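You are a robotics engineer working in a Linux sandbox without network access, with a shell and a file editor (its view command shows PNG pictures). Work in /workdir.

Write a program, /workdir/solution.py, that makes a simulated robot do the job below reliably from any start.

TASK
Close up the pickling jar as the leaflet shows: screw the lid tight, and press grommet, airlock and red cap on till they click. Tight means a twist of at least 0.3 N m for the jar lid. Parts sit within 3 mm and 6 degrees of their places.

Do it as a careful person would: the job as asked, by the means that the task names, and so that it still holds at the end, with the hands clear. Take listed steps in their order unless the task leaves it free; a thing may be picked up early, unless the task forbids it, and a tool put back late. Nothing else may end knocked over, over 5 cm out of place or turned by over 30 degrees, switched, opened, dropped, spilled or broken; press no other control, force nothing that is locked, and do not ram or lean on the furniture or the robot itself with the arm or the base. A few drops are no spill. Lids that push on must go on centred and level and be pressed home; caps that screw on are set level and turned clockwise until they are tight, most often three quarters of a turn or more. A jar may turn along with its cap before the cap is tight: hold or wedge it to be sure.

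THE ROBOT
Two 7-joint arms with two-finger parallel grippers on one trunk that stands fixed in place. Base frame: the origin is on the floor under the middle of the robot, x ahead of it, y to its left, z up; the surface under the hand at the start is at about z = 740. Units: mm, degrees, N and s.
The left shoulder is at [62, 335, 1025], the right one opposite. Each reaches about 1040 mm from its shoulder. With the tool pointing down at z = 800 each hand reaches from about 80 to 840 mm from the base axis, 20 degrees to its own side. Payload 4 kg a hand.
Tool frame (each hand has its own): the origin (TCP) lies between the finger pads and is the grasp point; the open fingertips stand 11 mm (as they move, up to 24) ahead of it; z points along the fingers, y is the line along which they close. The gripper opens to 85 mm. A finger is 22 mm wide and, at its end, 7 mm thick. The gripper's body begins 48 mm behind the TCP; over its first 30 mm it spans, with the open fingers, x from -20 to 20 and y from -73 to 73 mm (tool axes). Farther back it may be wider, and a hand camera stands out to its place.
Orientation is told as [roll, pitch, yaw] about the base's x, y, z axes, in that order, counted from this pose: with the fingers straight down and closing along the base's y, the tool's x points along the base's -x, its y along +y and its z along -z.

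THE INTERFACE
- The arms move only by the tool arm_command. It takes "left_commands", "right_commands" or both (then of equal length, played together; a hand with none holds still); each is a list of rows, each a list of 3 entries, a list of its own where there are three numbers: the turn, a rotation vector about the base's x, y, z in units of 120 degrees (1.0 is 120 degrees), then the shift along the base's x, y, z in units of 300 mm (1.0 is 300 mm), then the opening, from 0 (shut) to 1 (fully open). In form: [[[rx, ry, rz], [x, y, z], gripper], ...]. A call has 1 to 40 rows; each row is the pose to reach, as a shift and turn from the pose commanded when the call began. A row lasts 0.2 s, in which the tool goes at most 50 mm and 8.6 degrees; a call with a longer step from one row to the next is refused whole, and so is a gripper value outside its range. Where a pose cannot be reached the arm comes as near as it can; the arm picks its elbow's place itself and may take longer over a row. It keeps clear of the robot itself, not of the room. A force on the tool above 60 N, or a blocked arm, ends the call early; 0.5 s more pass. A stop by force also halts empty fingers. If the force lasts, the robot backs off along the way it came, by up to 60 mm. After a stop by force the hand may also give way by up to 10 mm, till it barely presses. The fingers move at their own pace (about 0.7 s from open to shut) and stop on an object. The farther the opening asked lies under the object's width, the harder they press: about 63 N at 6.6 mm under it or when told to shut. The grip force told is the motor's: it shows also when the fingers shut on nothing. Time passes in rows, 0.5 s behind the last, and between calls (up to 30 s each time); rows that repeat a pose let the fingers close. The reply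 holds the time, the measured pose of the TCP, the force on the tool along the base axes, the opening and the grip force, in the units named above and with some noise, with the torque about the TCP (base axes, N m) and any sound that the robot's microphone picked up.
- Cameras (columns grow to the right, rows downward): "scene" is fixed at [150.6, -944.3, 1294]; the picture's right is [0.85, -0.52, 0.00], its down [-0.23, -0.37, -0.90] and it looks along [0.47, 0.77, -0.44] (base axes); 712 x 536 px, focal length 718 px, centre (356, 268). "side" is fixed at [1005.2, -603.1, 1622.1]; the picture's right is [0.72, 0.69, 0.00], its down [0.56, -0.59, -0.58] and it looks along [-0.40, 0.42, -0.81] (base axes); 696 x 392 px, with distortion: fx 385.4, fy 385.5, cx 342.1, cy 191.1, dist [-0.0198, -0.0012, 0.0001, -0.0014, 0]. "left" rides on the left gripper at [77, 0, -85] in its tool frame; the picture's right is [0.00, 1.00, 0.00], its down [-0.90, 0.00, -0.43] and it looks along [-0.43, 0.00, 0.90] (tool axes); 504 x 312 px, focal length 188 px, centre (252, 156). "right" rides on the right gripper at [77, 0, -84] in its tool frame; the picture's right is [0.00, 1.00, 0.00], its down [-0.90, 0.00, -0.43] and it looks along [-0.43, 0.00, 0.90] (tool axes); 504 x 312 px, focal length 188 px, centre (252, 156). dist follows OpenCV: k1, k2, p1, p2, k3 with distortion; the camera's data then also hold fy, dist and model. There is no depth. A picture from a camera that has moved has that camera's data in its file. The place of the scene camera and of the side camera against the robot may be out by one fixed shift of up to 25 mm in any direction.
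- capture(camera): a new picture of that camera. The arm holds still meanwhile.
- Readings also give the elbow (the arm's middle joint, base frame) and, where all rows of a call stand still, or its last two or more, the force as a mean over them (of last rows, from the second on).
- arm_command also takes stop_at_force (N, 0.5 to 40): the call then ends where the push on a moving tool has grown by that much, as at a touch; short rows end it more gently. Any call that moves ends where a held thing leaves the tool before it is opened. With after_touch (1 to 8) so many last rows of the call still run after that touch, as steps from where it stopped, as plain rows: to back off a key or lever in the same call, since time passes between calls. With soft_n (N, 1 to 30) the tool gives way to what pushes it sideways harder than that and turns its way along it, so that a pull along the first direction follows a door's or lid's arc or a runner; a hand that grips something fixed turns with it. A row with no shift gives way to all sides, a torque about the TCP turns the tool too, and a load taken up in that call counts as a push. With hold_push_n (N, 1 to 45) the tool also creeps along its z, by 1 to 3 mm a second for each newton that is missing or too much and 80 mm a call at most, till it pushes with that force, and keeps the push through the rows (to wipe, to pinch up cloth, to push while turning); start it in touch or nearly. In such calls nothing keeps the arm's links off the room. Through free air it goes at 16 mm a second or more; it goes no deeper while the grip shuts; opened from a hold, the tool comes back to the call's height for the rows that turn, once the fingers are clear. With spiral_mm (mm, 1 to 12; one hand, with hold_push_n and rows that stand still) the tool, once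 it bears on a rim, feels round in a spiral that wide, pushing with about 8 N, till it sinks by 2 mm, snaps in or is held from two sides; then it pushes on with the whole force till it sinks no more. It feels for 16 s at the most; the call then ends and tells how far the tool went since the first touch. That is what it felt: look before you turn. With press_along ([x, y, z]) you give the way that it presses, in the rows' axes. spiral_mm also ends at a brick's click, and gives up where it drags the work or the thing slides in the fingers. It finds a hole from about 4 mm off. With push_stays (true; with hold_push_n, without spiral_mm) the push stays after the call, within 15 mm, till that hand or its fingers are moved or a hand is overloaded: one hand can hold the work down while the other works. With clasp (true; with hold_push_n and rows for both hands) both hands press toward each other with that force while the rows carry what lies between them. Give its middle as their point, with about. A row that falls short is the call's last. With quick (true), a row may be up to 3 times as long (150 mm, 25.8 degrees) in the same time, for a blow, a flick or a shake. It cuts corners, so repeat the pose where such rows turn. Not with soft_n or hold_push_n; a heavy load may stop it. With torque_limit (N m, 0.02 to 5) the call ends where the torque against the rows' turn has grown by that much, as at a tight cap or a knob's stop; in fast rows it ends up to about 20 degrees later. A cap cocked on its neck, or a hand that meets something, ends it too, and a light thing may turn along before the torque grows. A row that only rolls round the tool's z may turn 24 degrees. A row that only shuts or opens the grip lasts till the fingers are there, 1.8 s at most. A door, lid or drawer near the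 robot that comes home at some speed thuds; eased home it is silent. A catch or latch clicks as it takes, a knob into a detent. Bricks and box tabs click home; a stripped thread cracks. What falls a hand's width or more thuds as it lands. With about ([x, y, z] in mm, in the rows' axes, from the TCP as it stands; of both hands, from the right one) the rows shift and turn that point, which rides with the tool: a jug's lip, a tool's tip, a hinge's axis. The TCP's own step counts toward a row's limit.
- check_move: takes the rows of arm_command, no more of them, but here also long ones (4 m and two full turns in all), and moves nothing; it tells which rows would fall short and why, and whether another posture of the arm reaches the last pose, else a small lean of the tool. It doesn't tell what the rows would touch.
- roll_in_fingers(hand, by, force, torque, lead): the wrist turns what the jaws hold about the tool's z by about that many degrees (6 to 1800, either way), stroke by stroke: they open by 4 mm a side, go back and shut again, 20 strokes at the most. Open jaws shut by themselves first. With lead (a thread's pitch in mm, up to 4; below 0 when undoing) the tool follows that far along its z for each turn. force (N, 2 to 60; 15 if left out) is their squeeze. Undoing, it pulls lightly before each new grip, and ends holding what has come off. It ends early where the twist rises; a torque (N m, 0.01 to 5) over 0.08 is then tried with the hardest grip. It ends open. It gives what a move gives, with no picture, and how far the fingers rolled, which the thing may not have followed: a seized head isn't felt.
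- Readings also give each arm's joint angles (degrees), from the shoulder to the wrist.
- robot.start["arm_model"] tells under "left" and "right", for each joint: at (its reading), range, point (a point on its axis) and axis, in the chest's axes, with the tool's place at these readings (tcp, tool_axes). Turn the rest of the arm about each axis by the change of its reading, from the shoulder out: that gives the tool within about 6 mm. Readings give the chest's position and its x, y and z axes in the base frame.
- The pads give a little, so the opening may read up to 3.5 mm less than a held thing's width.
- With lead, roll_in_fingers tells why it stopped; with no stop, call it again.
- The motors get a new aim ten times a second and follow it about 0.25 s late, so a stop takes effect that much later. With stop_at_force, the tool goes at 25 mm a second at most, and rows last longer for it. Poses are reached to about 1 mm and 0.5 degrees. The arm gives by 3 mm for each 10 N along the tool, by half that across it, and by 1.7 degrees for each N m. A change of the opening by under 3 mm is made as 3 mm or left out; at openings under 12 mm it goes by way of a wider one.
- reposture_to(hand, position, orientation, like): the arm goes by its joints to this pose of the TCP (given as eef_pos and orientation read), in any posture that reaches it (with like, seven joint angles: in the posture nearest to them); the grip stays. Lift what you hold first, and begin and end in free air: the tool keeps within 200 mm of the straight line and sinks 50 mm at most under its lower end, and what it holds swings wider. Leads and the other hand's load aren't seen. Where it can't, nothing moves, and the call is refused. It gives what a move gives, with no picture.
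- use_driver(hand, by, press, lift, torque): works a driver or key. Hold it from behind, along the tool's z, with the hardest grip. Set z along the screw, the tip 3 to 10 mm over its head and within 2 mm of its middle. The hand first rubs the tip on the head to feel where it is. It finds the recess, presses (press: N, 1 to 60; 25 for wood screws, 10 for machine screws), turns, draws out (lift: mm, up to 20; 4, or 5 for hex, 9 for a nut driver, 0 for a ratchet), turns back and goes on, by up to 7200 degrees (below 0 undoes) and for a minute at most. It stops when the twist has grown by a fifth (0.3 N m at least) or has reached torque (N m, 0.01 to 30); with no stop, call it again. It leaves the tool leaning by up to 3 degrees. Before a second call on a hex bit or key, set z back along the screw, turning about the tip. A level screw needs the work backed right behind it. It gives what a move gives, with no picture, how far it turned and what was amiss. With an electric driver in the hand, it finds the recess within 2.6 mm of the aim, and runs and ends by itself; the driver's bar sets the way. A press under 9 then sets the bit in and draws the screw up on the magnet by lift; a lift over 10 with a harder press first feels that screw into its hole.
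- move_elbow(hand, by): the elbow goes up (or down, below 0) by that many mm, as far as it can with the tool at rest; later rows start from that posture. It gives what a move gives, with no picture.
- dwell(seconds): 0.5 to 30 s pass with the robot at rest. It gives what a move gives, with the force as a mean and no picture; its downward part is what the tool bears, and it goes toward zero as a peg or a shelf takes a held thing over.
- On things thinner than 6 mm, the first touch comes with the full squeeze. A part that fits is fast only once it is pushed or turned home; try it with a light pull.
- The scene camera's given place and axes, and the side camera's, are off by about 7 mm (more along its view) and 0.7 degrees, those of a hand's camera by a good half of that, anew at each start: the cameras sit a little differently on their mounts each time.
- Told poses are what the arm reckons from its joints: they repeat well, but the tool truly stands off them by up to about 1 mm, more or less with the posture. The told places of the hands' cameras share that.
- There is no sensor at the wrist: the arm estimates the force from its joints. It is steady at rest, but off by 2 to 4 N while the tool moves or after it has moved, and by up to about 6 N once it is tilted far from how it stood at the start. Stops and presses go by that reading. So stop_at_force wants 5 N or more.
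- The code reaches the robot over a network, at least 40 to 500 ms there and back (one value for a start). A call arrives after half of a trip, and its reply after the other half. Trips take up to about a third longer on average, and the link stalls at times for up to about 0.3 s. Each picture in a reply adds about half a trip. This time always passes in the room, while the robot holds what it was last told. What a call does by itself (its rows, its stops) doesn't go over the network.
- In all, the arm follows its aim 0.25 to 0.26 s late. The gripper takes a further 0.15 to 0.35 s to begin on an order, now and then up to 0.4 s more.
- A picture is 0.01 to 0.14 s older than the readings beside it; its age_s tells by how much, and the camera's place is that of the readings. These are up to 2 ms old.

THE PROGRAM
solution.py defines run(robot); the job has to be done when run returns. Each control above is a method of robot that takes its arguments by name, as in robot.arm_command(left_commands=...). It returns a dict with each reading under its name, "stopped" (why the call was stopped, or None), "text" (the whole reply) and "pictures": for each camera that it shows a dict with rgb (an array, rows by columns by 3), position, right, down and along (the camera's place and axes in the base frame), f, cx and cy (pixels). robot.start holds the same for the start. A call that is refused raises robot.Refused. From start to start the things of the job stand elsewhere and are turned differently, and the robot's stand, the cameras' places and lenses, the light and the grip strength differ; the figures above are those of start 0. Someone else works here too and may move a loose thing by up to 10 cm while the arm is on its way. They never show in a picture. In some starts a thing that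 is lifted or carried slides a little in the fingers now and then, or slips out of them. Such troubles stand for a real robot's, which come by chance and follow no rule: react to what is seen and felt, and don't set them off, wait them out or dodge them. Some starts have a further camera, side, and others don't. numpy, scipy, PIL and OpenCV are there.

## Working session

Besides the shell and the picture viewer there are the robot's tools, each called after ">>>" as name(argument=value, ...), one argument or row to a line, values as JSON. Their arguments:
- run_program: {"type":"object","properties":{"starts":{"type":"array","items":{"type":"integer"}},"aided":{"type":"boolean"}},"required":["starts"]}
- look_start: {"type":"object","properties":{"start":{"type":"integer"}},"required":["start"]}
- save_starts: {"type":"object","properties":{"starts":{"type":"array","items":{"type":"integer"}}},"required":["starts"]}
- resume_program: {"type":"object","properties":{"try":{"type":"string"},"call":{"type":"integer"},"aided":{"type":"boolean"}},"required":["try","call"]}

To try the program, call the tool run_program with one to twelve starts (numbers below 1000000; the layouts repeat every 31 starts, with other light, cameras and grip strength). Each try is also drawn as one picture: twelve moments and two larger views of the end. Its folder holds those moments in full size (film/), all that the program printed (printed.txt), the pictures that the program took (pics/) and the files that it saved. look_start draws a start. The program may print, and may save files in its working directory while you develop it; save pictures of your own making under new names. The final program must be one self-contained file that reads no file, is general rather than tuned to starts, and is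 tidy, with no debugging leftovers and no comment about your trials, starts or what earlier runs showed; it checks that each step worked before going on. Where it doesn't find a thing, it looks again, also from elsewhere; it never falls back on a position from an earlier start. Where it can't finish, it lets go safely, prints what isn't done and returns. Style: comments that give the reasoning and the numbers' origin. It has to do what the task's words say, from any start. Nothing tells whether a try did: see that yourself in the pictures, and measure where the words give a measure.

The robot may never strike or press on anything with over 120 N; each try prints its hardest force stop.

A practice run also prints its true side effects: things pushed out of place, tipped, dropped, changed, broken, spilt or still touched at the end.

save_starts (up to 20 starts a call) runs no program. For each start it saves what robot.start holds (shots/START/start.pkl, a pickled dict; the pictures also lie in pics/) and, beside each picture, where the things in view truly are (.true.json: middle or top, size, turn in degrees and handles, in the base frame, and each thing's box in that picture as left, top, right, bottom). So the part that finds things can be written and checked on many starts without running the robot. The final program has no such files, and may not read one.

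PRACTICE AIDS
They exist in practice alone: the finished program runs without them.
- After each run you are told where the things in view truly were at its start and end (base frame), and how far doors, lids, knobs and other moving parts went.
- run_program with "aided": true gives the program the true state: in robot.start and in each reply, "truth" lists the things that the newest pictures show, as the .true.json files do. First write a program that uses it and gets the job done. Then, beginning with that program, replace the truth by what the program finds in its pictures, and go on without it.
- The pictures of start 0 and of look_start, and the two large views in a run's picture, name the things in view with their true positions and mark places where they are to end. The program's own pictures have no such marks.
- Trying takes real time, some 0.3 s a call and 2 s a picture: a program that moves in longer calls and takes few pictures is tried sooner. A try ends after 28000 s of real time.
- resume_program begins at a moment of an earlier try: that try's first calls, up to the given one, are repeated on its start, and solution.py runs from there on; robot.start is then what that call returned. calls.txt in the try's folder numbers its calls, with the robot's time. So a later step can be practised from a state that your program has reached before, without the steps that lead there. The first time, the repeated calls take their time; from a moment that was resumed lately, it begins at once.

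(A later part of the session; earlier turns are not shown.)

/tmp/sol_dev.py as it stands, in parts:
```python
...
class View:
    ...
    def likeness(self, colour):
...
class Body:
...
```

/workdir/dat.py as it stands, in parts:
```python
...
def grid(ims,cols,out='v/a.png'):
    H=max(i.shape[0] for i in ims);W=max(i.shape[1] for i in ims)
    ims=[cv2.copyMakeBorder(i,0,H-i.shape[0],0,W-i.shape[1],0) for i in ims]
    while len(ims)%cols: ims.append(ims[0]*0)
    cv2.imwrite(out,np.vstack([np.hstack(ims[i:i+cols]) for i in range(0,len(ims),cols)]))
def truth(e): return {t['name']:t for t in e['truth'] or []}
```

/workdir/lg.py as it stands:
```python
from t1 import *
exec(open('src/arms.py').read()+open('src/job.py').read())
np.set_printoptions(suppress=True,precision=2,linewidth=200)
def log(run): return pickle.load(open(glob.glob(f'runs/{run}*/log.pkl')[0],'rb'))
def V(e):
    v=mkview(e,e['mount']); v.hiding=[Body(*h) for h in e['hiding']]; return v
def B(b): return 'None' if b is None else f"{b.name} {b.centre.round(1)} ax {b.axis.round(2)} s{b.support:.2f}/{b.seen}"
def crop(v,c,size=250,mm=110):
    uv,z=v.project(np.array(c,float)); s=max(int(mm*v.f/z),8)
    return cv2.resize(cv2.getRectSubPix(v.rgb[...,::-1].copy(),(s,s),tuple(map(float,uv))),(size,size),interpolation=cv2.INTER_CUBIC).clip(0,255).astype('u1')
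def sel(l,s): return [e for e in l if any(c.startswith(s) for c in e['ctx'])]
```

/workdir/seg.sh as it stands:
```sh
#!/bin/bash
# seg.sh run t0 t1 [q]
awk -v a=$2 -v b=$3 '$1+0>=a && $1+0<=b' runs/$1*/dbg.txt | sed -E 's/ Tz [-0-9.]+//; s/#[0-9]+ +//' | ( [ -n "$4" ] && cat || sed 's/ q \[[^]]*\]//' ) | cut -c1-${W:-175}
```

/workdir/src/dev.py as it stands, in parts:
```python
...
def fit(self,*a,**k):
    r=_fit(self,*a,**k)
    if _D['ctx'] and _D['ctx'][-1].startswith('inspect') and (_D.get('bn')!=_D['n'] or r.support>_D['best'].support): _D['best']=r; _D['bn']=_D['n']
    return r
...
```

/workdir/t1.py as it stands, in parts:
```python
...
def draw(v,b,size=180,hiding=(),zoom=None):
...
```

```bash
cd /workdir; ./seg.sh 014_start173 119 128 | grep 's \. '; ./seg.sh 014_start173 136 143 | grep 's \. '
```

```text
120s . r 2 [697.2,-100.9,886.9] [-0.2,10.4,-151.9] F [-1.1,-0.1,0.8] w 39.2 2.5 
121s . r 2 [697.1,-101.1,887.3] [-0.2,10.4,-151.9] F [-1.2,-0.1,0.7] w 39.2 2.8 
124s . r 6 [696.7,-100.7,879.2] [0.5,10.5,-152.3] F [-0.1,-0.3,3.4] w 46.1 2.8 {'stopped': 'stopped in row 6 (right hand): the held thing left the tool; the commanded pose is 
125s . r 2 [694.7,-95.3,881.3] [-0.3,10.7,-152.1] F [-1.3,2.6,1.7] w 35.2 1.3 {'stopped': 'stopped in row 2 (right hand): the force on the tool changed by as much as was asked
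126s . r 1 [695.4,-97.2,880.2] [-0.2,10.5,-152.1] F [-0.6,-0.6,-0.1] w 70.1 0.1 
128s . r 5 [689.5,-100.9,934.9] [-0.2,10.6,-152.1] F [-0.6,0.6,0.3] w 70.1 0.2 
136s . r 8 [698.4,-100.6,875.6] [-9.6,18.9,-175.4] F [1.2,-0.6,0.2] w 73.3 0.0 
138s . r 1 [700.4,-104.1,879.6] [-9.2,19.2,-175.5] F [0.1,-5.4,3.5] w 39.2 2.5 
140s . r 6 [698.1,-100.3,891.0] [-9.7,18.7,-175.6] F [-1.4,-2.3,1.1] w 38.1 0.1 
141s . r 1 [698.3,-100.8,890.8] [-9.7,18.7,-175.6] F [-1.3,-2.2,1.2] w 70.1 0.0 
143s . r 5 [686.8,-107.5,943.8] [-9.7,18.7,-175.6] F [0.1,-0.3,0.2] w 70.1 0.1 
```

View /workdir/v/a.png

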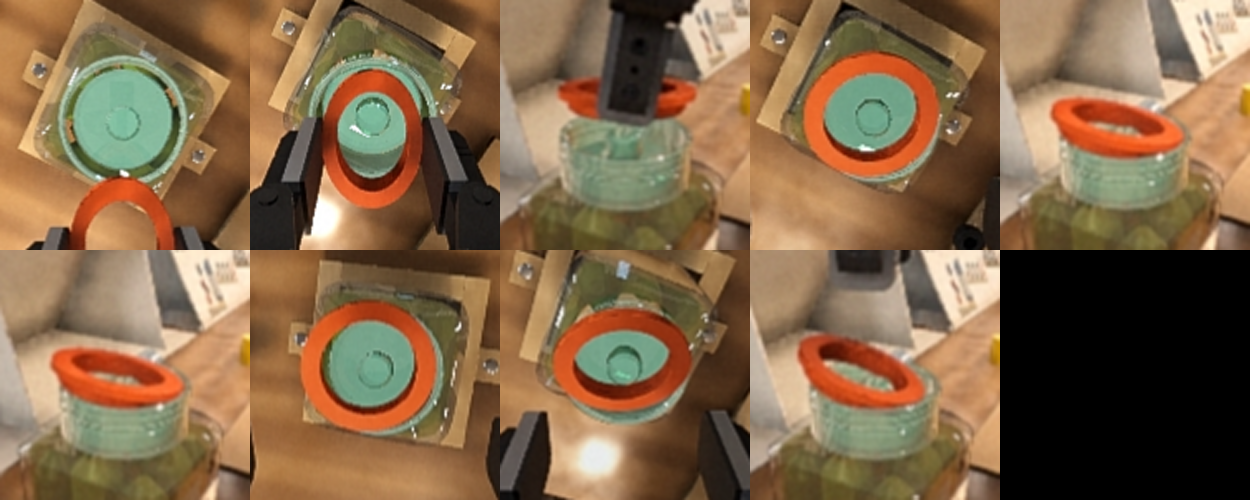

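```bash
cd /workdir; for d in runs/01[234]*/; do echo $d; grep -B3 'set_in gasket\|slipped out' $d/dbg.txt | grep '  \. ' | sed -E 's/ Tz [-0-9.]+//; s/#[0-9]+ +//; s/ q \[[^]]*\]//; s/stopped in row//; s/\(right hand\)//' | cut -c1-150; done | head -50; grep -l 'left the tool' runs/0*/dbg.txt; grep -h 'left the tool' runs/0*/dbg.txt | sed -E 's/ Tz [-0-9.]+//; s/#[0-9]+ +//; s/ q \[[^]]*\]//' | cut -c1-140
```

```text
runs/012_start0/
109s . r 2 [697.3,-202.7,885.7] [-0.2,10.7,-152.0] F [0.2,0.3,0.4] w 38.9 1.8 
110s . r 2 [697.5,-202.0,885.5] [0.0,10.3,-152.0] F [1.1,0.2,0.4] w 38.9 2.3 
112s . r 5 [697.7,-201.6,877.7] [0.2,10.7,-151.9] F [1.7,-0.1,4.7] w 38.9 2.8 
runs/012_start2/
110s . l 2 [695.5,-96.9,887.9] [0.2,20.0,145.6] F [0.9,0.3,1.5] w 38.9 2.4 
111s . l 2 [695.5,-97.1,887.4] [-0.5,19.6,145.3] F [0.5,0.2,1.5] w 38.9 2.7 
113s . l 5 [695.4,-96.9,878.5] [0.2,20.1,146.1] F [0.3,-0.5,5.4] w 38.9 2.5 
runs/013_start0/
runs/014_start164/
162s . r 2 [694.9,-151.5,885.8] [0.4,20.9,-152.2] F [0.1,-2.7,0.4] w 38.1 3.0 
163s . r 2 [695.7,-151.7,886.9] [-0.1,20.4,-151.9] F [0.5,-2.7,0.0] w 38.1 3.0 
165s . r 6 [695.8,-151.6,877.4] [0.0,20.6,-151.9] F [1.6,-2.7,3.9] w 38.1 2.6 
runs/014_start166/
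133s . r 2 [694.8,-102.7,888.8] [0.3,19.9,-151.9] F [2.7,0.6,0.2] w 38.9 2.0 
134s . r 2 [695.4,-102.4,887.8] [-0.2,19.6,-152.1] F [2.5,0.9,0.8] w 38.9 1.6 
136s . r 5 [695.3,-102.9,878.2] [0.0,20.5,-152.0] F [1.9,2.5,4.2] w 38.9 1.1 
runs/014_start173/
121s . r 2 [697.1,-101.1,887.3] [-0.2,10.4,-151.9] F [-1.2,-0.1,0.7] w 39.2 2.8 
124s . r 6 [696.7,-100.7,879.2] [0.5,10.5,-152.3] F [-0.1,-0.3,3.4] w 46.1 2.8 {'stopped': ' 6 : the held thing left the tool; the commanded pose is n
125s . r 2 [694.7,-95.3,881.3] [-0.3,10.7,-152.1] F [-1.3,2.6,1.7] w 35.2 1.3 {'stopped': ' 2 : the force on the tool changed by as much as was asked;
229s . r 6 [698.2,-99.4,888.9] [6.1,31.1,-176.9] F [-0.3,-1.6,-0.3] w 37.6 0.0 
232s . r 12 [658.9,-121.1,912.2] [-0.1,10.2,-152.1] F [0.8,0.1,-0.3] w 37.6 0.1 
runs/014_start175/
129s . r 2 [696.8,-101.7,888.3] [0.2,9.9,-152.0] F [-0.6,-2.1,-0.3] w 39.3 1.7 
130s . r 2 [696.9,-101.7,888.1] [-0.2,9.2,-152.1] F [0.8,-2.1,0.1] w 39.3 2.3 
132s . r 6 [696.5,-102.5,878.7] [-0.1,9.3,-152.1] F [0.1,-0.9,5.1] w 39.3 3.2 
runs/014_start176/
147s . l 2 [693.4,-96.6,891.5] [0.1,22.9,145.7] F [0.5,0.6,0.6] w 38.9 2.1 
149s . l 5 [693.1,-98.8,883.7] [-0.4,23.0,145.4] F [0.6,-0.5,6.5] w 38.9 1.7 {'stopped': ' 5 (left hand): the force on the tool changed by as much as 
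150s . l 3 [693.4,-97.8,884.5] [0.2,23.0,146.0] F [-2.6,-1.6,11.9] w 39.2 3.1 
runs/014_start178/
115s . r 2 [692.2,-204.5,888.2] [0.3,31.0,-152.0] F [0.5,1.5,-0.1] w 38.3 3.0 
116s . r 2 [692.3,-204.4,886.9] [-0.3,31.0,-152.4] F [-0.6,2.4,-0.1] w 38.3 3.3 
118s . r 5 [693.3,-203.6,878.1] [0.5,31.3,-151.4] F [-2.4,1.6,4.8] w 38.3 1.0 
runs/014_start181/
309s . r 2 [697.3,-101.8,886.4] [0.0,10.0,-152.0] F [-0.5,-0.6,0.7] w 37.1 2.7 
310s . r 2 [696.5,-100.3,886.4] [0.0,10.0,-152.0] F [-0.4,-0.5,0.7] w 37.1 2.6 
312s . r 6 [697.0,-100.0,877.2] [0.0,10.1,-152.0] F [-2.1,-0.4,5.3] w 37.1 3.0 
runs/014_start185/
135s . r 2 [697.5,-150.9,884.9] [0.0,10.6,-152.0] F [-0.6,0.9,0.6] w 39.1 1.9 
137s . r 5 [698.1,-151.5,878.6] [0.0,10.7,-152.0] F [0.0,2.0,2.4] w 38.8 1.4 {'stopped': ' 5 : the force on the tool changed by as much as was asked; 
138s . r 3 [697.9,-151.5,877.8] [0.3,10.5,-152.0] F [0.4,2.3,7.1] w 38.8 1.3 
runs/008_start95/dbg.txt
runs/014_start166/dbg.txt
runs/014_start173/dbg.txt
runs/014_start176/dbg.txt
runs/014_start178/dbg.txt
81 right [ 551.  -227.   775.2] [550.9, -228.3, 775.3] [-0.1, 0.0, -159.8] F [-0.2, 1.0, 0.4] T [-0.02, -0.24, 0.1] w 24.8 2.0 {'stopped': '
296s . r 1 [695.3,-398.7,781.0] [0.2,9.8,-179.7] F [2.3,0.5,-0.7] w 19.2 2.5 {'stopped': 'stopped in row 1 (right hand): the held thing left
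124s . r 6 [696.7,-100.7,879.2] [0.5,10.5,-152.3] F [-0.1,-0.3,3.4] w 46.1 2.8 {'stopped': 'stopped in row 6 (right hand): the held thing le
566s . l 10 [663.2,267.4,781.2] [0.3,10.9,173.7] F [-0.3,0.2,1.8] w 13.7 2.3 {'stopped': 'stopped in row 10 (left hand): the held thing left
147s . r 14 [583.0,-36.5,911.0] [4.0,22.0,-148.7] F [0.4,1.4,0.0] w 25.1 0.1 {'stopped': 'stopped in row 5 (right hand): the held thing left
147s TROUBLE in set_in a move of the right hand ended early (stopped in row 5 (right hand): the held thing left the tool; the commanded pose
374s . r 11 [589.3,-33.4,779.3] [0.0,9.8,-150.3] F [0.3,0.3,2.5] w 12.7 3.4 {'stopped': 'stopped in row 11 (right hand): the held thing leftgrep: runs/013_start0//dbg.txt: No such file or directory
```

```bash
cd /workdir; grep -B4 -A2 'left the tool' runs/014_start166/dbg.txt runs/014_start178/dbg.txt -h | sed -E 's/ Tz [-0-9.]+//; s/#[0-9]+ +//; s/ q \[[^]]*\]//; s/stopped in row//' | cut -c1-130;  grep -B7 -A12 'slipped out' runs/014_start178/dbg.txt | sed -E 's/ Tz [-0-9.]+//; s/#[0-9]+ +//; s/ q \[[^]]*\]//; s/stopped in row//' | cut -c1-130 | head -14; grep -n 'left the tool' runs/014_start173/calls.txt | head; tail -5 runs/014_start173/printed.txt
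```

```text
285s grasp right cost 3.8 slant 10 lean 10 twist 6 open 37 w 23
290s . r 9 [686.4,-398.7,830.1] [-0.1,10.1,179.9] F [2.2,-0.2,-0.4] w 37.5 0.0 
291s . r 2 [688.3,-399.0,820.8] [-0.1,10.1,179.9] F [2.0,0.1,0.1] w 37.5 0.1 
294s . r 9 [695.4,-398.8,780.8] [0.2,9.8,-179.7] F [1.9,-0.2,-0.3] w 37.5 0.0 
296s . r 1 [695.3,-398.7,781.0] [0.2,9.8,-179.7] F [2.3,0.5,-0.7] w 19.2 2.5 {'stopped': ' 1 (right hand): the held thing left the
296s take True w 19.2 f 2.5 [-2.4,0.0,25.6]
299s . r 14 [658.8,-121.7,940.5] [0.1,9.6,-152.2] F [1.8,0.9,0.2] w 19.2 1.6 
--
142s . r 2 [568.9,-41.0,827.9] [3.7,22.9,-148.7] F [0.6,-0.1,0.9] w 52.1 0.1 
144s . r 8 [583.5,-36.2,792.0] [3.6,22.3,-148.7] F [-0.2,0.8,1.4] w 52.1 0.0 
146s . r 1 [582.7,-36.3,791.6] [4.0,22.2,-148.6] F [0.2,0.7,0.7] w 36.5 57.0 
146s take True w 36.5 f 57.0 [-2.4,-0.0,28.6]
147s . r 14 [583.0,-36.5,911.0] [4.0,22.0,-148.7] F [0.4,1.4,0.0] w 25.1 0.1 {'stopped': ' 5 (right hand): the held thing left the
147s TROUBLE in set_in a move of the right hand ended early ( 5 (right hand): the held thing left the tool; the commanded pose is 
149s . r 1 [583.1,-36.5,911.0] [4.0,22.0,-148.7] F [-0.2,1.3,-0.2] w 50.5 0.0 
150s . r 5 [569.4,-41.5,964.8] [4.0,22.0,-148.7] F [1.3,1.3,-0.5] w 50.5 0.1 
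--
359s TROUBLE in take a move of the left hand ended early ( 30 (left hand): the arm was blocked; the commanded pose is now the meas
359s -- put_down right
366s . l 31 [449.2,385.4,979.9] [0.2,24.7,-179.9] F [-0.5,-0.7,-0.6] w 36.7 0.1 
370s . r 21 [589.3,-34.6,813.8] [0.1,10.3,-150.3] F [0.6,1.5,1.6] w 12.7 2.7 
374s . r 11 [589.3,-33.4,779.3] [0.0,9.8,-150.3] F [0.3,0.3,2.5] w 12.7 3.4 {'stopped': ' 11 (right hand): the held thing left the
374s . r 2 [589.3,-33.4,779.6] [0.0,9.9,-150.3] F [0.6,0.6,2.3] w 12.7 3.6 {'stopped': ' 2 (right hand): the force on the tool cha
376s . r 1 [589.3,-33.5,779.1] [0.1,10.2,-150.4] F [0.1,0.8,1.1] w 27.5 0.1 
112s . l 22 [645.6,-107.9,849.2] [0.1,85.0,120.1] F [-2.4,3.0,3.3] w 85.3 0.1 
114s . r 5 [693.4,-203.4,890.7] [0.1,29.5,-151.6] F [-0.3,1.1,0.5] w 38.3 2.3 
114s line_up neck rim [699.1,-200.6,854.2] true [700.0, -200.0, 797.0] side [-0.2,-0.1,0.3] sup 0.52 0.30
114s refit 2 gasket [699.5,-200.1,867.2] tilt 1.6 sup 0.56/215 ERR [-0.5,-0.1,-0.8] ttilt 1 tool [-5.5,-0.0,23.9] 31.1
115s . r 2 [692.2,-204.5,888.2] [0.3,31.0,-152.0] F [0.5,1.5,-0.1] w 38.3 3.0 
116s . r 2 [692.3,-204.4,886.9] [-0.3,31.0,-152.4] F [-0.6,2.4,-0.1] w 38.3 3.3 
118s . r 5 [693.3,-203.6,878.1] [0.5,31.3,-151.4] F [-2.4,1.6,4.8] w 38.3 1.0 
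118s TROUBLE in set_in it slipped out of the fingers 
119s . r 1 [693.4,-203.7,878.1] [0.5,31.1,-151.4] F [1.5,2.2,-0.3] w 69.9 0.0 
121s . r 5 [675.2,-212.5,926.7] [0.0,31.3,-151.8] F [0.5,2.3,-0.8] w 69.9 0.1 
121s -- retrieve
124s . r 11 [699.1,-201.0,919.8] [-0.2,0.1,-167.9] F [-0.7,-0.2,1.1] w 50.0 0.1 
124s inspect True gasket [699.0,-200.1,853.2] tilt 1.2 sup 0.61/205 ERR [-1.0,0.9,-0.8] ttilt 0 off [-0.1,0.4,0.0]
124s ===== lid
gasket: it sticks
gasket: it sticks
gasket: it sticks
gasket: it slipped out of the fingers
Not done: gasket, lid, grommet, airlock, float cup, red cap
```

```bash
cd /workdir; grep -v '  \. ' runs/014_start181/dbg.txt | awk '$1+0>=50 && $1+0<=285' | sed -E 's/#[0-9]+ +//' | grep -v line_up | cut -c1-140 | head -40; ./seg.sh 014_start181 80 92 | grep 's \. ' | cut -c1-130;  grep -h 'set_in weight' runs/01[234]*/dbg.txt
```

```text
50s located left 2 weight [759.0,17.0,758.0] tilt 1.9 sup 0.67/107 ERR [-1.0,0.0,-1.0] ttilt 0 
50s grasp left cost 4.4 slant 30 lean 30 twist -6 open 29.5 w 15.5
58s take True w 16.0 f 34.0 [-7.0,-0.0,25.8]
61s refit 1 weight [662.6,-74.7,895.1] tilt 0.9 sup 0.69/47 ERR [-0.4,-0.7,0.1] ttilt 0 tool [-5.4,0.0,24.9] 31.0
68s refit 2 weight [701.7,-101.6,873.1] tilt 4.6 sup 0.26/100 ERR [1.7,-1.6,-0.9] ttilt 1 tool [-3.3,0.0,27.3] 26.7
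69s refit 2 weight [697.3,-98.3,876.3] tilt 4.4 sup 0.42/98 ERR [0.3,-0.3,-0.7] ttilt 4 tool [-5.6,0.0,25.3] 31.0
70s refit 2 weight [701.8,-102.3,882.2] tilt 8.5 sup 0.34/100 ERR [2.8,-2.3,6.2] ttilt 0 tool [1.0,0.0,20.8] 39.4
79s refit 2 weight [697.7,-97.2,881.3] tilt 2.0 sup 0.17/91 ERR [0.7,-1.2,14.3] ttilt 2 tool [4.8,0.0,14.2] 41.1
80s refit 2 weight [696.8,-98.5,880.2] tilt 1.0 sup 0.39/86 ERR [-2.2,1.5,18.2] ttilt 4 tool [4.8,0.0,9.0] 42.1
82s refit 2 weight [696.5,-98.3,879.1] tilt 1.2 sup 0.42/85 ERR [-3.5,1.7,23.1] ttilt 5 tool [7.1,-0.0,5.2] 40.7
89s refit 2 weight [698.5,-99.7,878.7] tilt 2.4 sup 0.35/91 ERR [-3.5,1.3,25.7] ttilt 1 tool [8.0,-0.0,3.1] 38.5
90s refit 2 weight [700.3,-99.9,877.8] tilt 0.7 sup 0.35/93 ERR [-1.7,1.1,27.8] ttilt 2 tool [10.0,0.0,1.9] 38.9
98s refit 2 weight [699.2,-100.5,877.4] tilt 0.2 sup 0.28/98 ERR [-0.8,0.5,30.4] ttilt 1 tool [12.8,-0.0,0.2] 38.6
105s refit 2 weight [698.9,-100.4,876.8] tilt 0.7 sup 0.34/101 ERR [-0.1,-0.4,33.8] ttilt 0 tool [15.4,-0.0,-1.8] 37.4
112s refit 2 weight [699.5,-100.1,876.8] tilt 0.8 sup 0.36/100 ERR [0.5,-1.1,33.8] ttilt 0 tool [15.5,0.0,-1.7] 38.2
118s TROUBLE in set_in it does not go in 
118s -- put_down left
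138s located left 2 weight [762.1,16.0,758.1] tilt 1.3 sup 0.70/100 ERR [-0.9,-0.0,-0.9] ttilt 0 
138s grasp left cost 4.5 slant 30 lean 30 twist 25 open 29.5 w 15.5
147s take True w 16.0 f 34.2 [-6.6,0.0,26.2]
150s refit 1 weight [662.6,-74.7,896.7] tilt 0.4 sup 0.69/46 ERR [-0.4,-0.7,0.7] ttilt 0 tool [-5.4,-0.0,25.3] 30.5
157s refit 2 weight [701.3,-101.4,882.2] tilt 1.4 sup 0.31/99 ERR [2.3,-1.4,6.2] ttilt 1 tool [0.2,0.0,21.2] 32.1
159s refit 2 weight [697.2,-98.6,868.3] tilt 1.5 sup 0.41/94 ERR [-0.8,-0.6,0.3] ttilt 2 tool [-5.6,0.0,25.8] 30.3
160s refit 2 weight [702.0,-101.2,878.0] tilt 4.9 sup 0.21/101 ERR [2.0,-2.2,2.0] ttilt 0 tool [-1.7,0.0,25.2] 25.5
169s refit 2 weight [695.9,-97.3,872.2] tilt 3.2 sup 0.44/95 ERR [-0.1,-0.3,0.2] ttilt 3 tool [-5.3,0.0,25.7] 27.9
170s refit 2 weight [702.2,-101.8,883.4] tilt 5.0 sup 0.35/101 ERR [2.2,-2.8,7.4] ttilt 0 tool [1.1,0.0,21.1] 33.3
172s refit 2 weight [699.8,-100.3,881.3] tilt 2.7 sup 0.33/98 ERR [2.8,-2.3,14.3] ttilt 5 tool [5.3,-0.0,16.0] 35.7
180s refit 2 weight [697.9,-98.9,880.5] tilt 2.8 sup 0.30/95 ERR [0.9,-1.9,19.5] ttilt 1 tool [7.2,0.0,11.0] 38.4
182s refit 2 weight [697.6,-98.9,879.8] tilt 0.2 sup 0.41/91 ERR [-0.4,0.1,22.8] ttilt 4 tool [8.0,-0.0,7.8] 38.3
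183s refit 2 weight [698.8,-98.4,879.0] tilt 0.2 sup 0.29/92 ERR [-1.2,0.6,26.0] ttilt 4 tool [8.8,0.0,3.9] 38.2
190s refit 2 weight [698.9,-100.2,878.6] tilt 1.1 sup 0.29/92 ERR [-2.1,0.8,28.6] ttilt 1 tool [9.8,-0.0,2.3] 37.1
191s refit 2 weight [699.8,-100.0,877.6] tilt 0.2 sup 0.40/96 ERR [-0.2,-0.0,30.6] ttilt 2 tool [12.5,0.0,0.3] 37.0
199s refit 2 weight [699.3,-100.5,876.8] tilt 0.2 sup 0.35/98 ERR [0.3,-0.5,33.8] ttilt 0 tool [15.0,-0.0,-1.4] 36.9
206s refit 2 weight [699.5,-99.7,876.9] tilt 0.9 sup 0.39/97 ERR [-0.5,0.3,33.9] ttilt 0 tool [14.5,0.0,-2.0] 36.4
212s TROUBLE in set_in it does not go in 
212s -- put_down left
232s located left 2 weight [761.4,16.6,758.2] tilt 1.2 sup 0.69/101 ERR [-0.6,0.6,-0.8] ttilt 0 
232s grasp left cost 4.5 slant 30 lean 30 twist 25 open 29.5 w 15.5
240s take True w 15.7 f 33.9 [-6.4,-0.0,26.8]
244s refit 1 weight [662.9,-74.8,897.8] tilt 2.3 sup 0.67/47 ERR [-0.1,0.2,0.8] ttilt 1 tool [-5.1,-0.0,25.3] 27.8
80s . l 2 [688.9,-93.2,883.8] [0.1,41.1,145.9] F [0.9,1.7,0.1] w 15.7 34.3 
82s . l 2 [689.2,-93.4,878.2] [0.2,41.9,146.0] F [-2.0,3.7,1.3] w 15.7 34.3 
83s . l 2 [691.8,-94.4,871.3] [-0.3,40.8,145.2] F [-2.1,4.1,2.0] w 15.7 33.6 
84s . l 2 [691.6,-94.5,870.1] [0.0,41.0,145.9] F [-2.8,4.0,1.8] w 15.7 34.0 
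86s . l 12 [691.9,-95.0,866.3] [0.0,41.1,145.9] F [-2.7,3.7,2.1] w 15.7 33.2 {'stopped': 'stopped in row 5 (left hand): the force 
87s . l 11 [692.1,-95.2,866.1] [0.0,40.8,146.0] F [-2.6,2.6,1.8] w 15.7 33.9 {'stopped': 'stopped in row 5 (left hand): the force 
88s . l 2 [691.7,-95.1,869.8] [0.0,40.8,145.4] F [-1.6,1.2,0.2] w 15.7 33.9 
89s . l 2 [691.8,-95.1,875.9] [0.0,40.9,145.5] F [-0.4,2.5,0.4] w 15.7 33.8 
90s . l 2 [692.8,-94.8,873.1] [0.1,38.2,145.9] F [-0.3,1.1,-0.3] w 15.7 33.9 
92s . l 2 [692.4,-94.4,866.5] [-0.2,39.0,145.8] F [-0.3,1.5,1.9] w 15.7 34.1 
74s #35 set_in weight gap 1.5 F [-1.3,-1.2,4.5]
76s #38 set_in weight gap 0.4 F [0.6,-0.8,4.3]
116s #51 set_in weight gap 1.4 F [-1.2,3.0,4.2]
94s #47 set_in weight gap 0.9 F [2.2,0.7,4.3]
81s #38 set_in weight gap 0.9 F [0.7,-0.2,3.7]
87s #45 set_in weight gap -1.1 F [0.0,-0.4,1.1]
101s #48 set_in weight gap 0.2 F [-1.6,-0.1,6.3]
78s #38 set_in weight gap 0.5 F [0.4,0.4,4.7]
269s #222 set_in weight gap 1.0 F [0.7,1.4,4.2]
91s #39 set_in weight gap -1.5 F [-0.3,1.4,2.7]
```

```bash
cd /workdir; cat > p1.py <<'E'
from lg import *
ims=[]
for run in ['014_start181','014_start166','014_start176']:
    l=log(run); es=sel(l,'set_in weight')[:3]
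    for e in es:
        t=truth(e)['glass weight']; v=V(e); b=Body('weight',np.array(t['centre'])).fit([v],(2.5,),loose=(.3,.5))
        ims+= [draw(v,b,190)]; print(run,e['cam'],B(b))
        vv=V(e); vv.rgb=np.dstack([v.likeness('weight')*255]*3); ims.append(draw(vv,b,190))
grid(ims,6)
E
python p1.py
```

```text
014_start181 left weight [662.7 -74.4 895. ] ax [0. 0. 1.] s0.62/47
014_start181 left weight [699.9 -99.9 874.1] ax [ 0. -0.  1.] s0.09/47
014_start181 right weight [ 700.  -100.1  873.8] ax [-0. -0.  1.] s0.26/50
014_start166 right weight [ 660.1 -121.2  895. ] ax [-0.  0.  1.] s0.58/50
014_start166 right weight [ 699.8 -100.1  872.1] ax [0. 0. 1.] s0.27/51
014_start166 left weight [700.1 -99.9 871.8] ax [-0. -0.  1.] s0.25/51
014_start176 right weight [ 659.3 -121.2  896. ] ax [-0.  0.  1.] s0.53/49
014_start176 right weight [ 698.9 -101.1  871.1] ax [0. 0. 1.] s0.20/54
014_start176 left weight [ 698. -100.  871.] ax [0. 0. 1.] s0.27/51
```

View /workdir/v/a.png

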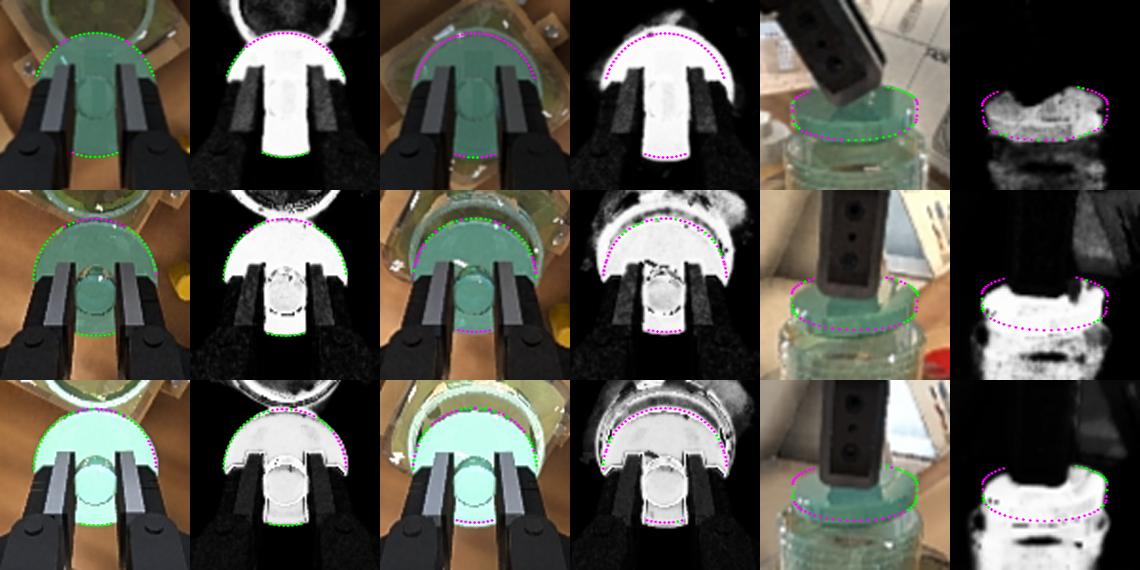

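```bash
cd /workdir; grep -h 'refit . airlock\|no longer\|inspect .* airlock' runs/014_start18*/dbg.txt runs/014_start16*/dbg.txt runs/014_start175/dbg.txt | sed -E 's/#[0-9]+ +//' | cut -c1-130; cat > p1.py <<'E'
from lg import *
ims=[]
for run in ['014_start181','014_start185','014_start166','014_start175']:
    l=log(run); es=sel(l,'set_in airlock')[:3]
    for e in es:
        t=truth(e)['airlock']; v=V(e); b=Body('airlock',np.array(t['centre'])).fit([v],(2.5,),loose=(.3,.5))
        ims+= [draw(v,b,190)]; print(run,e['cam'],B(b),t['tilt'])
        vv=V(e); vv.rgb=np.dstack([v.likeness('airlock')*255]*3); ims.append(draw(vv,b,190))
    while len(ims)%6: ims.append(ims[0]*0)
grid(ims,6)
E
python p1.py
```

```text
566s TROUBLE in refit it no longer shows between the fingers 
597s refit 1 airlock [658.8,-122.3,955.4] tilt 0.3 sup 0.25/65 ERR [-1.2,-0.3,0.4] ttilt 0 tool [-9.8,0.0,17.4] 69.9
604s refit 2 airlock [700.3,-99.6,933.1] tilt 0.4 sup 0.27/153 ERR [0.3,0.4,0.1] ttilt 0 tool [-10.2,0.0,18.6] 70.5
544s TROUBLE in refit it no longer shows between the fingers 
582s TROUBLE in refit it no longer shows between the fingers 
618s TROUBLE in refit it no longer shows between the fingers 
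654s refit 1 airlock [659.5,-170.4,955.8] tilt 2.6 sup 0.15/69 ERR [0.5,0.6,-0.2] ttilt 1 tool [-8.0,0.0,16.7] 77.4
662s refit 2 airlock [698.7,-150.0,933.5] tilt 2.7 sup 0.27/152 ERR [-0.3,0.0,-0.5] ttilt 3 tool [-9.2,0.0,16.2] 80.3
443s refit 1 airlock [655.8,-171.7,958.0] tilt 4.9 sup 0.27/60 ERR [-1.2,-0.7,3.0] ttilt 3 tool [-8.8,-0.0,16.9] 65.1
450s refit 2 airlock [701.1,-148.4,931.8] tilt 2.1 sup 0.29/145 ERR [1.1,0.6,-1.2] ttilt 2 tool [-10.9,0.0,20.9] 67.4
452s refit 2 airlock [698.8,-149.2,935.3] tilt 0.3 sup 0.28/140 ERR [0.8,0.8,-0.7] ttilt 0 tool [-10.5,0.0,20.6] 67.1
370s refit 1 airlock [659.5,-121.9,953.4] tilt 0.9 sup 0.22/83 ERR [-0.5,0.1,-0.6] ttilt 1 tool [-7.8,-0.0,21.1] 90.6
377s refit 2 airlock [700.3,-100.3,932.8] tilt 0.6 sup 0.25/172 ERR [0.3,0.7,-1.2] ttilt 1 tool [-8.5,-0.0,22.2] 91.0
355s refit 1 airlock [656.9,-122.6,957.9] tilt 1.6 sup 0.29/71 ERR [-2.1,-0.6,1.9] ttilt 0 tool [-6.7,-0.0,15.2] 68.1
362s refit 2 airlock [700.7,-100.1,931.3] tilt 1.7 sup 0.33/159 ERR [-0.3,-0.1,-0.7] ttilt 2 tool [-8.3,0.0,17.9] 70.0
364s refit 2 airlock [698.1,-100.5,934.4] tilt 0.4 sup 0.33/155 ERR [0.1,-0.5,-0.6] ttilt 0 tool [-8.5,0.0,18.2] 70.0
014_start181 right airlock [ 658.9 -122.1  953.8] ax [ 0. -0.  1.] s0.16/90 0
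014_start181 right airlock [ 659.8 -122.   954.9] ax [-0.  0.  1.] s0.16/63 0
014_start181 right airlock [ 700. -100.  933.] ax [0. 0. 1.] s0.22/64 0
014_start185 right airlock [ 660. -172.  955.] ax [-0.  0.  1.] s0.03/79 1
014_start185 right airlock [ 659.  -171.9  956. ] ax [-0.  0.  1.] s0.10/71 1
014_start185 right airlock [ 659.  -171.1  954.9] ax [-0. -0.  1.] s0.09/72 1
014_start166 right airlock [ 659.9 -122.1  953.7] ax [ 0. -0.  1.] s0.20/83 1
014_start166 right airlock [ 699.9 -101.   933.8] ax [ 0. -0.  1.] s0.15/83 1
014_start166 left airlock [ 700.2 -100.8  933.7] ax [-0.  0.  1.] s0.17/87 1
014_start175 right airlock [ 658.7 -122.1  955.9] ax [-0.  0.  1.] s0.18/70 0
014_start175 right airlock [701.2 -99.9 931.3] ax [0. 0. 1.] s0.18/66 2
014_start175 left airlock [701.1 -99.8 931.4] ax [0.   0.01 1.  ] s0.32/82 2
```

View /workdir/v/a.png

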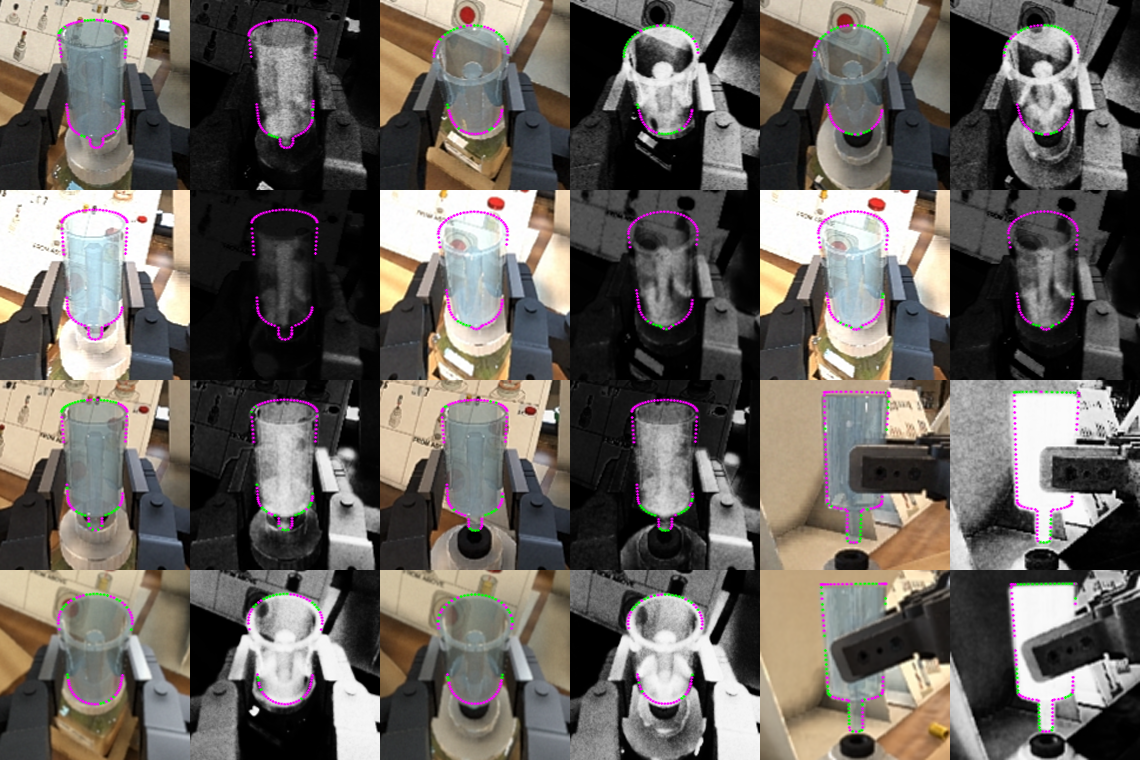

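```bash
cd /workdir; for s in 164 178 181 185; do grep -B30 -m1 'tight False' runs/014_start$s/dbg.txt | grep '  \. ' | awk '{for(i=1;i<=NF;i++) if($i=="Tz") printf "%s ", $(i+1); if($0~/stopped/) printf "(stop %s) ",$7}END{print ""}'; grep 'tight ' runs/014_start$s/dbg.txt; done; grep -B14 'tight True' runs/014_start185/dbg.txt | sed -E 's/#[0-9]+ +//; s/ q \[[^]]*\]//; s/stopped in row//' | cut -c1-120; grep -v '  \. ' runs/014_start185/dbg.txt | sed -n '/===== grommet/,/===== airlock/p' | sed -E 's/#[0-9]+ +//' | cut -c1-130 | head -24
```

```text
-0.12 -0.06 -0.03 0.01 -0.05 (stop [0.1,0.1,139.2]) -0.02 -0.02 0.0 0.02 -0.04 0.21 0.13 0.17 0.31 0.44 0.37 0.43 0.38 0.41 0.44 0.42 0.44 0.32 0.26 0.27 0.25 0.28 0.21 0.18 0.01 
294s #150 tight False idle -0.05
313s #163 tight True idle -0.04
-0.02 -0.06 -0.12 0.11 -0.23 (stop [-0.1,0.0,133.5]) -0.12 -0.05 -0.01 0.09 0.05 0.04 0.07 0.15 0.18 0.15 0.08 0.07 0.1 0.08 0.04 0.02 -0.1 -0.08 0.0 0.09 0.2 0.2 0.17 0.38 -0.03 
286s #161 tight False idle -0.01
312s #181 tight True idle 0.01
-0.32 -0.17 -0.17 -0.17 -0.12 (stop [-0.1,0.4,150.0]) -0.04 0.0 0.01 -0.03 0.3 0.44 0.35 0.41 0.43 0.41 0.49 0.29 0.29 0.43 0.43 0.31 0.39 0.38 0.41 0.37 0.43 0.38 0.38 0.3 -0.03 
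454s #326 tight False idle -0.15
476s #343 tight True idle -0.16
-0.04 -0.04 -0.04 -0.08 -0.16 (stop [0.0,0.0,140.9]) 0.14 0.16 0.07 0.08 0.11 0.09 0.06 0.03 0.01 0.08 0.31 0.52 0.49 0.53 0.53 0.41 0.42 0.35 0.4 0.4 0.36 0.27 0.32 0.28 -0.14 
284s #138 tight False idle -0.02
314s #156 tight True idle 0.00
295s . r 1 [700.6,-150.5,888.0] [-0.1,0.3,-28.7] F [-0.2,1.0,0.6] Tz 0.06 w 37.2 38.5 
296s . r 15 [699.4,-150.3,887.7] [0.1,0.0,-37.5] F [-1.9,-0.7,0.5] Tz 0.0 w 37.2 38.4 {'stopped': ' 3 (right hand): the 
298s . r 3 [699.3,-150.2,887.7] [0.1,-0.1,-37.7] F [-0.8,0.6,-0.3] Tz 0.16 w 37.2 38.7 
299s . r 3 [699.3,-150.1,887.7] [0.1,-0.1,-38.2] F [0.4,1.5,-0.2] Tz 0.13 w 37.2 38.2 
300s . r 3 [699.3,-150.2,887.7] [0.1,-0.1,-39.3] F [-0.3,1.1,-1.1] Tz 0.08 w 37.2 38.6 
302s . r 3 [699.3,-150.2,887.7] [0.1,0.0,-39.6] F [-1.0,1.1,0.1] Tz 0.2 w 37.2 38.1 
304s . r 3 [699.2,-150.1,887.7] [0.1,-0.1,-40.6] F [0.0,1.0,0.1] Tz 0.12 w 37.2 38.4 
305s . r 3 [699.3,-150.0,887.7] [0.1,-0.1,-41.2] F [-0.3,0.8,0.3] Tz 0.12 w 37.2 38.1 
306s . r 3 [699.3,-150.0,887.7] [0.1,-0.1,-41.9] F [0.6,0.5,0.1] Tz 0.11 w 37.2 38.8 
308s . r 3 [699.4,-150.0,887.7] [0.1,-0.1,-42.7] F [0.3,0.7,0.6] Tz 0.13 w 37.2 39.2 
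310s . r 3 [699.4,-149.9,887.7] [0.1,-0.1,-42.8] F [0.4,0.5,0.6] Tz 0.19 w 37.2 38.5 
311s . r 3 [699.4,-149.9,887.7] [0.0,-0.1,-43.2] F [1.5,-0.3,1.9] Tz 0.61 w 37.2 38.6 
312s . r 3 [699.4,-149.8,887.7] [0.0,-0.1,-43.8] F [0.3,0.3,0.0] Tz 0.6 w 37.2 39.2 
314s . r 3 [699.4,-149.8,887.7] [0.0,-0.1,-43.9] F [0.1,0.3,0.0] Tz 0.01 w 37.2 38.9 
314s tight True idle 0.00
317s ===== grommet
334s -- untwist right
341s located right 2 grommet [546.3,-317.1,750.2] tilt 73.7 sup 0.50/68 ERR [-0.7,-0.1,0.2] ttilt 74 
341s grasp right cost 43.9 slant 70 lean 15 twist 170 open 37 w 23
358s take False w 36.9 f 0.0 
358s grasp left cost 47.4 slant 60 lean 19 twist -123 open 37 w 23
382s take False w 37.2 f 0.1 
382s TROUBLE in choose no grip on it can be reached 
407s located right 2 grommet [546.6,-316.3,750.0] tilt 72.8 sup 0.50/63 ERR [-0.4,0.7,-0.0] ttilt 71 
407s grasp right cost 43.1 slant 70 lean 14 twist 171 open 37 w 23
424s take False w 36.9 f 0.0 
424s grasp left cost 31.0 slant 70 lean 29 twist -119 open 30 w 23
446s take True w 20.1 f 2.4 [-12.6,-0.0,25.9]
453s refit 1 grommet [665.4,-124.0,910.1] tilt 16.6 sup 0.80/26 ERR [1.4,-1.0,-3.9] ttilt 13 tool [-15.7,-0.0,29.4] 53.1
462s line_up lid rim [699.3,-150.0,854.1] true [700.0, -150.0, 860.0] side [0.0,0.0,0.0] sup 0.80 0.01
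462s refit 2 grommet [699.4,-149.8,897.1] tilt 1.8 sup 0.60/56 ERR [-0.6,0.2,-0.9] ttilt 4 tool [-13.9,-0.0,26.7] 55.1
468s set_in grommet gap 1.5 F [0.8,1.6,4.8]
471s line_up lid rim [699.3,-149.5,855.2] true [700.0, -150.0, 860.0] side [0.0,0.0,0.0] sup 0.47 0.00
471s inspect True grommet [700.2,-149.6,875.7] tilt 1.3 sup 0.67/32 ERR [0.2,0.4,-2.3] ttilt 0 off [0.9,-0.0,-1.0]
471s -- press_on
504s HEARD snap F [-5.8,0.8,18.0]
506s pressed 1 of 1
509s ===== airlock
```

```bash
cd /workdir; cat > p1.py <<'E'
from lg import *
for run in ['014_start164','014_start181','014_start185','014_start166','014_start175']:
    l=log(run); out=[]
    for e in l:
        t=truth(e)
        if e['ctx'] and e['ctx'][0] in('assemble lid',) and 'inspect' in ' '.join(e['ctx']) and 'jar lid' in t and 'pickling jar' in t: out.append((t['jar lid']['centre'][2],t['jar lid'].get('turn'),t['pickling jar'].get('turn')))
    print(run,out[::2])
print(t['jar lid'])
E
python p1.py; for s in 164 166 175 176 178 181 185; do grep -B3 'tight ' runs/014_start$s/dbg.txt | grep '  \. ' | awk '{for(i=1;i<=NF;i++) if($i=="Tz") printf "%s/%s ", $(i+1),$(i+4)}END{print ""}'; done; grep -h 'tight ' runs/012*/dbg.txt; ./seg.sh 014_start185 352 358 | cut -c1-130;  cat > p2.py <<'E'
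from lg import *
l=log('014_start185'); es=[e for e in l if e['ctx'] and e['ctx'][0]=='assemble grommet'][:4]
grid([crop(V(e),[546,-317,750],300,160) for e in es],4)
print(truth(es[0])['float cup'])
E
python p2.py
```

```text
014_start164 [(868.0, None, None), (868.0, None, None), (860.0, None, None)]
014_start181 [(868.0, None, None), (868.0, None, None), (860.0, None, None)]
014_start185 [(868.0, None, None), (868.0, None, None), (860.0, None, None)]
014_start166 [(868.0, None, None), (868.0, None, None), (860.0, None, None)]
014_start175 [(868.0, None, None), (868.0, None, None), (860.0, None, None)]
{'name': 'jar lid', 'centre': [700.0, -100.0, 860.0], 'size': [67.0, 67.0, 34.0], 'yaw': -116.0, 'tilt': 0, 'foot_top_z': [843.0, 877.0]}
0.21/44.6 0.18/45.0 0.01/45.0 0.62/45.2 1.08/44.7 -0.04/45.3 
0.81/56.3 0.88/55.8 0.39/55.7 
0.82/37.6 0.86/37.9 0.0/38.2 
0.69/37.7 0.86/37.7 0.21/37.6 
0.17/58.7 0.38/58.9 -0.03/59.1 0.89/58.7 0.88/58.7 0.15/58.6 
0.38/34.3 0.3/33.9 -0.03/34.1 0.56/34.0 0.56/33.9 -0.12/34.0 
0.32/38.6 0.28/38.6 -0.14/38.7 0.61/38.6 0.6/39.2 0.01/38.9 
228s #125 tight True
353s . r 2 [528.3,-329.7,808.8] [14.3,-3.2,-8.4] F [0.3,1.9,0.8] w 36.9 0.0 
355s . r 8 [531.0,-324.4,788.6] [14.3,-3.2,-8.4] F [-0.1,0.6,1.2] w 36.9 0.1 {'stopped': 'stopped in row 6 (right hand): the force
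356s . r 4 [530.6,-324.9,788.3] [14.3,-3.3,-8.4] F [-0.1,0.6,2.3] w 36.9 0.3 {'stopped': 'stopped in row 3 (right hand): the force
358s . r 3 [528.5,-332.4,818.9] [14.8,-3.0,-7.9] F [0.0,0.9,-1.2] w 36.9 0.0 
358s take False w 36.9 f 0.0 
358s grasp left cost 47.4 slant 60 lean 19 twist -123 open 37 w 23
{'name': 'float cup', 'centre': [536.0, -339.0, 750.0], 'size': [21.0, 21.0, 33.0], 'yaw': -98.0, 'tilt': 89, 'foot_top_z': [739.0, 761.0]}
```

View /workdir/v/a.png

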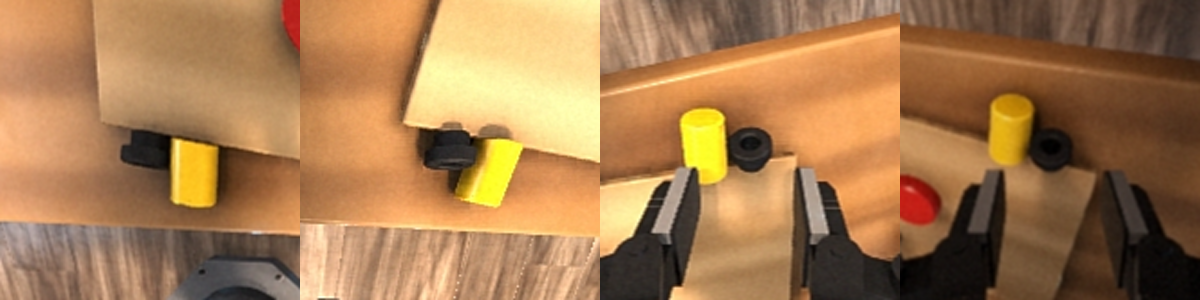

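```bash
cd /workdir; sed -i "s/.get('turn')/.get('yaw')/g" p1.py; python p1.py | head -5; ls runs/014_start185; grep -i -A6 'moving\|went' runs/014_start185/*.txt | grep -v dbg | head -10 | cut -c1-250
```

```text
014_start164 [(868.0, 162.0, -89.0), (868.0, 162.0, -89.0), (860.0, 151.0, -94.0)]
014_start181 [(868.0, -16.0, -90.0), (868.0, -16.0, -90.0), (860.0, -26.0, -94.0)]
014_start185 [(868.0, -168.0, -90.0), (868.0, -168.0, -90.0), (860.0, 180.0, -94.0)]
014_start166 [(868.0, -69.0, -90.0), (868.0, -69.0, -90.0), (860.0, -81.0, -94.0)]
014_start175 [(868.0, -107.0, -91.0), (868.0, -107.0, -91.0), (860.0, -117.0, -94.0)]
calls.txt
dbg.txt
film
film.png
log.pkl
pics
printed.txt
solution.py
```

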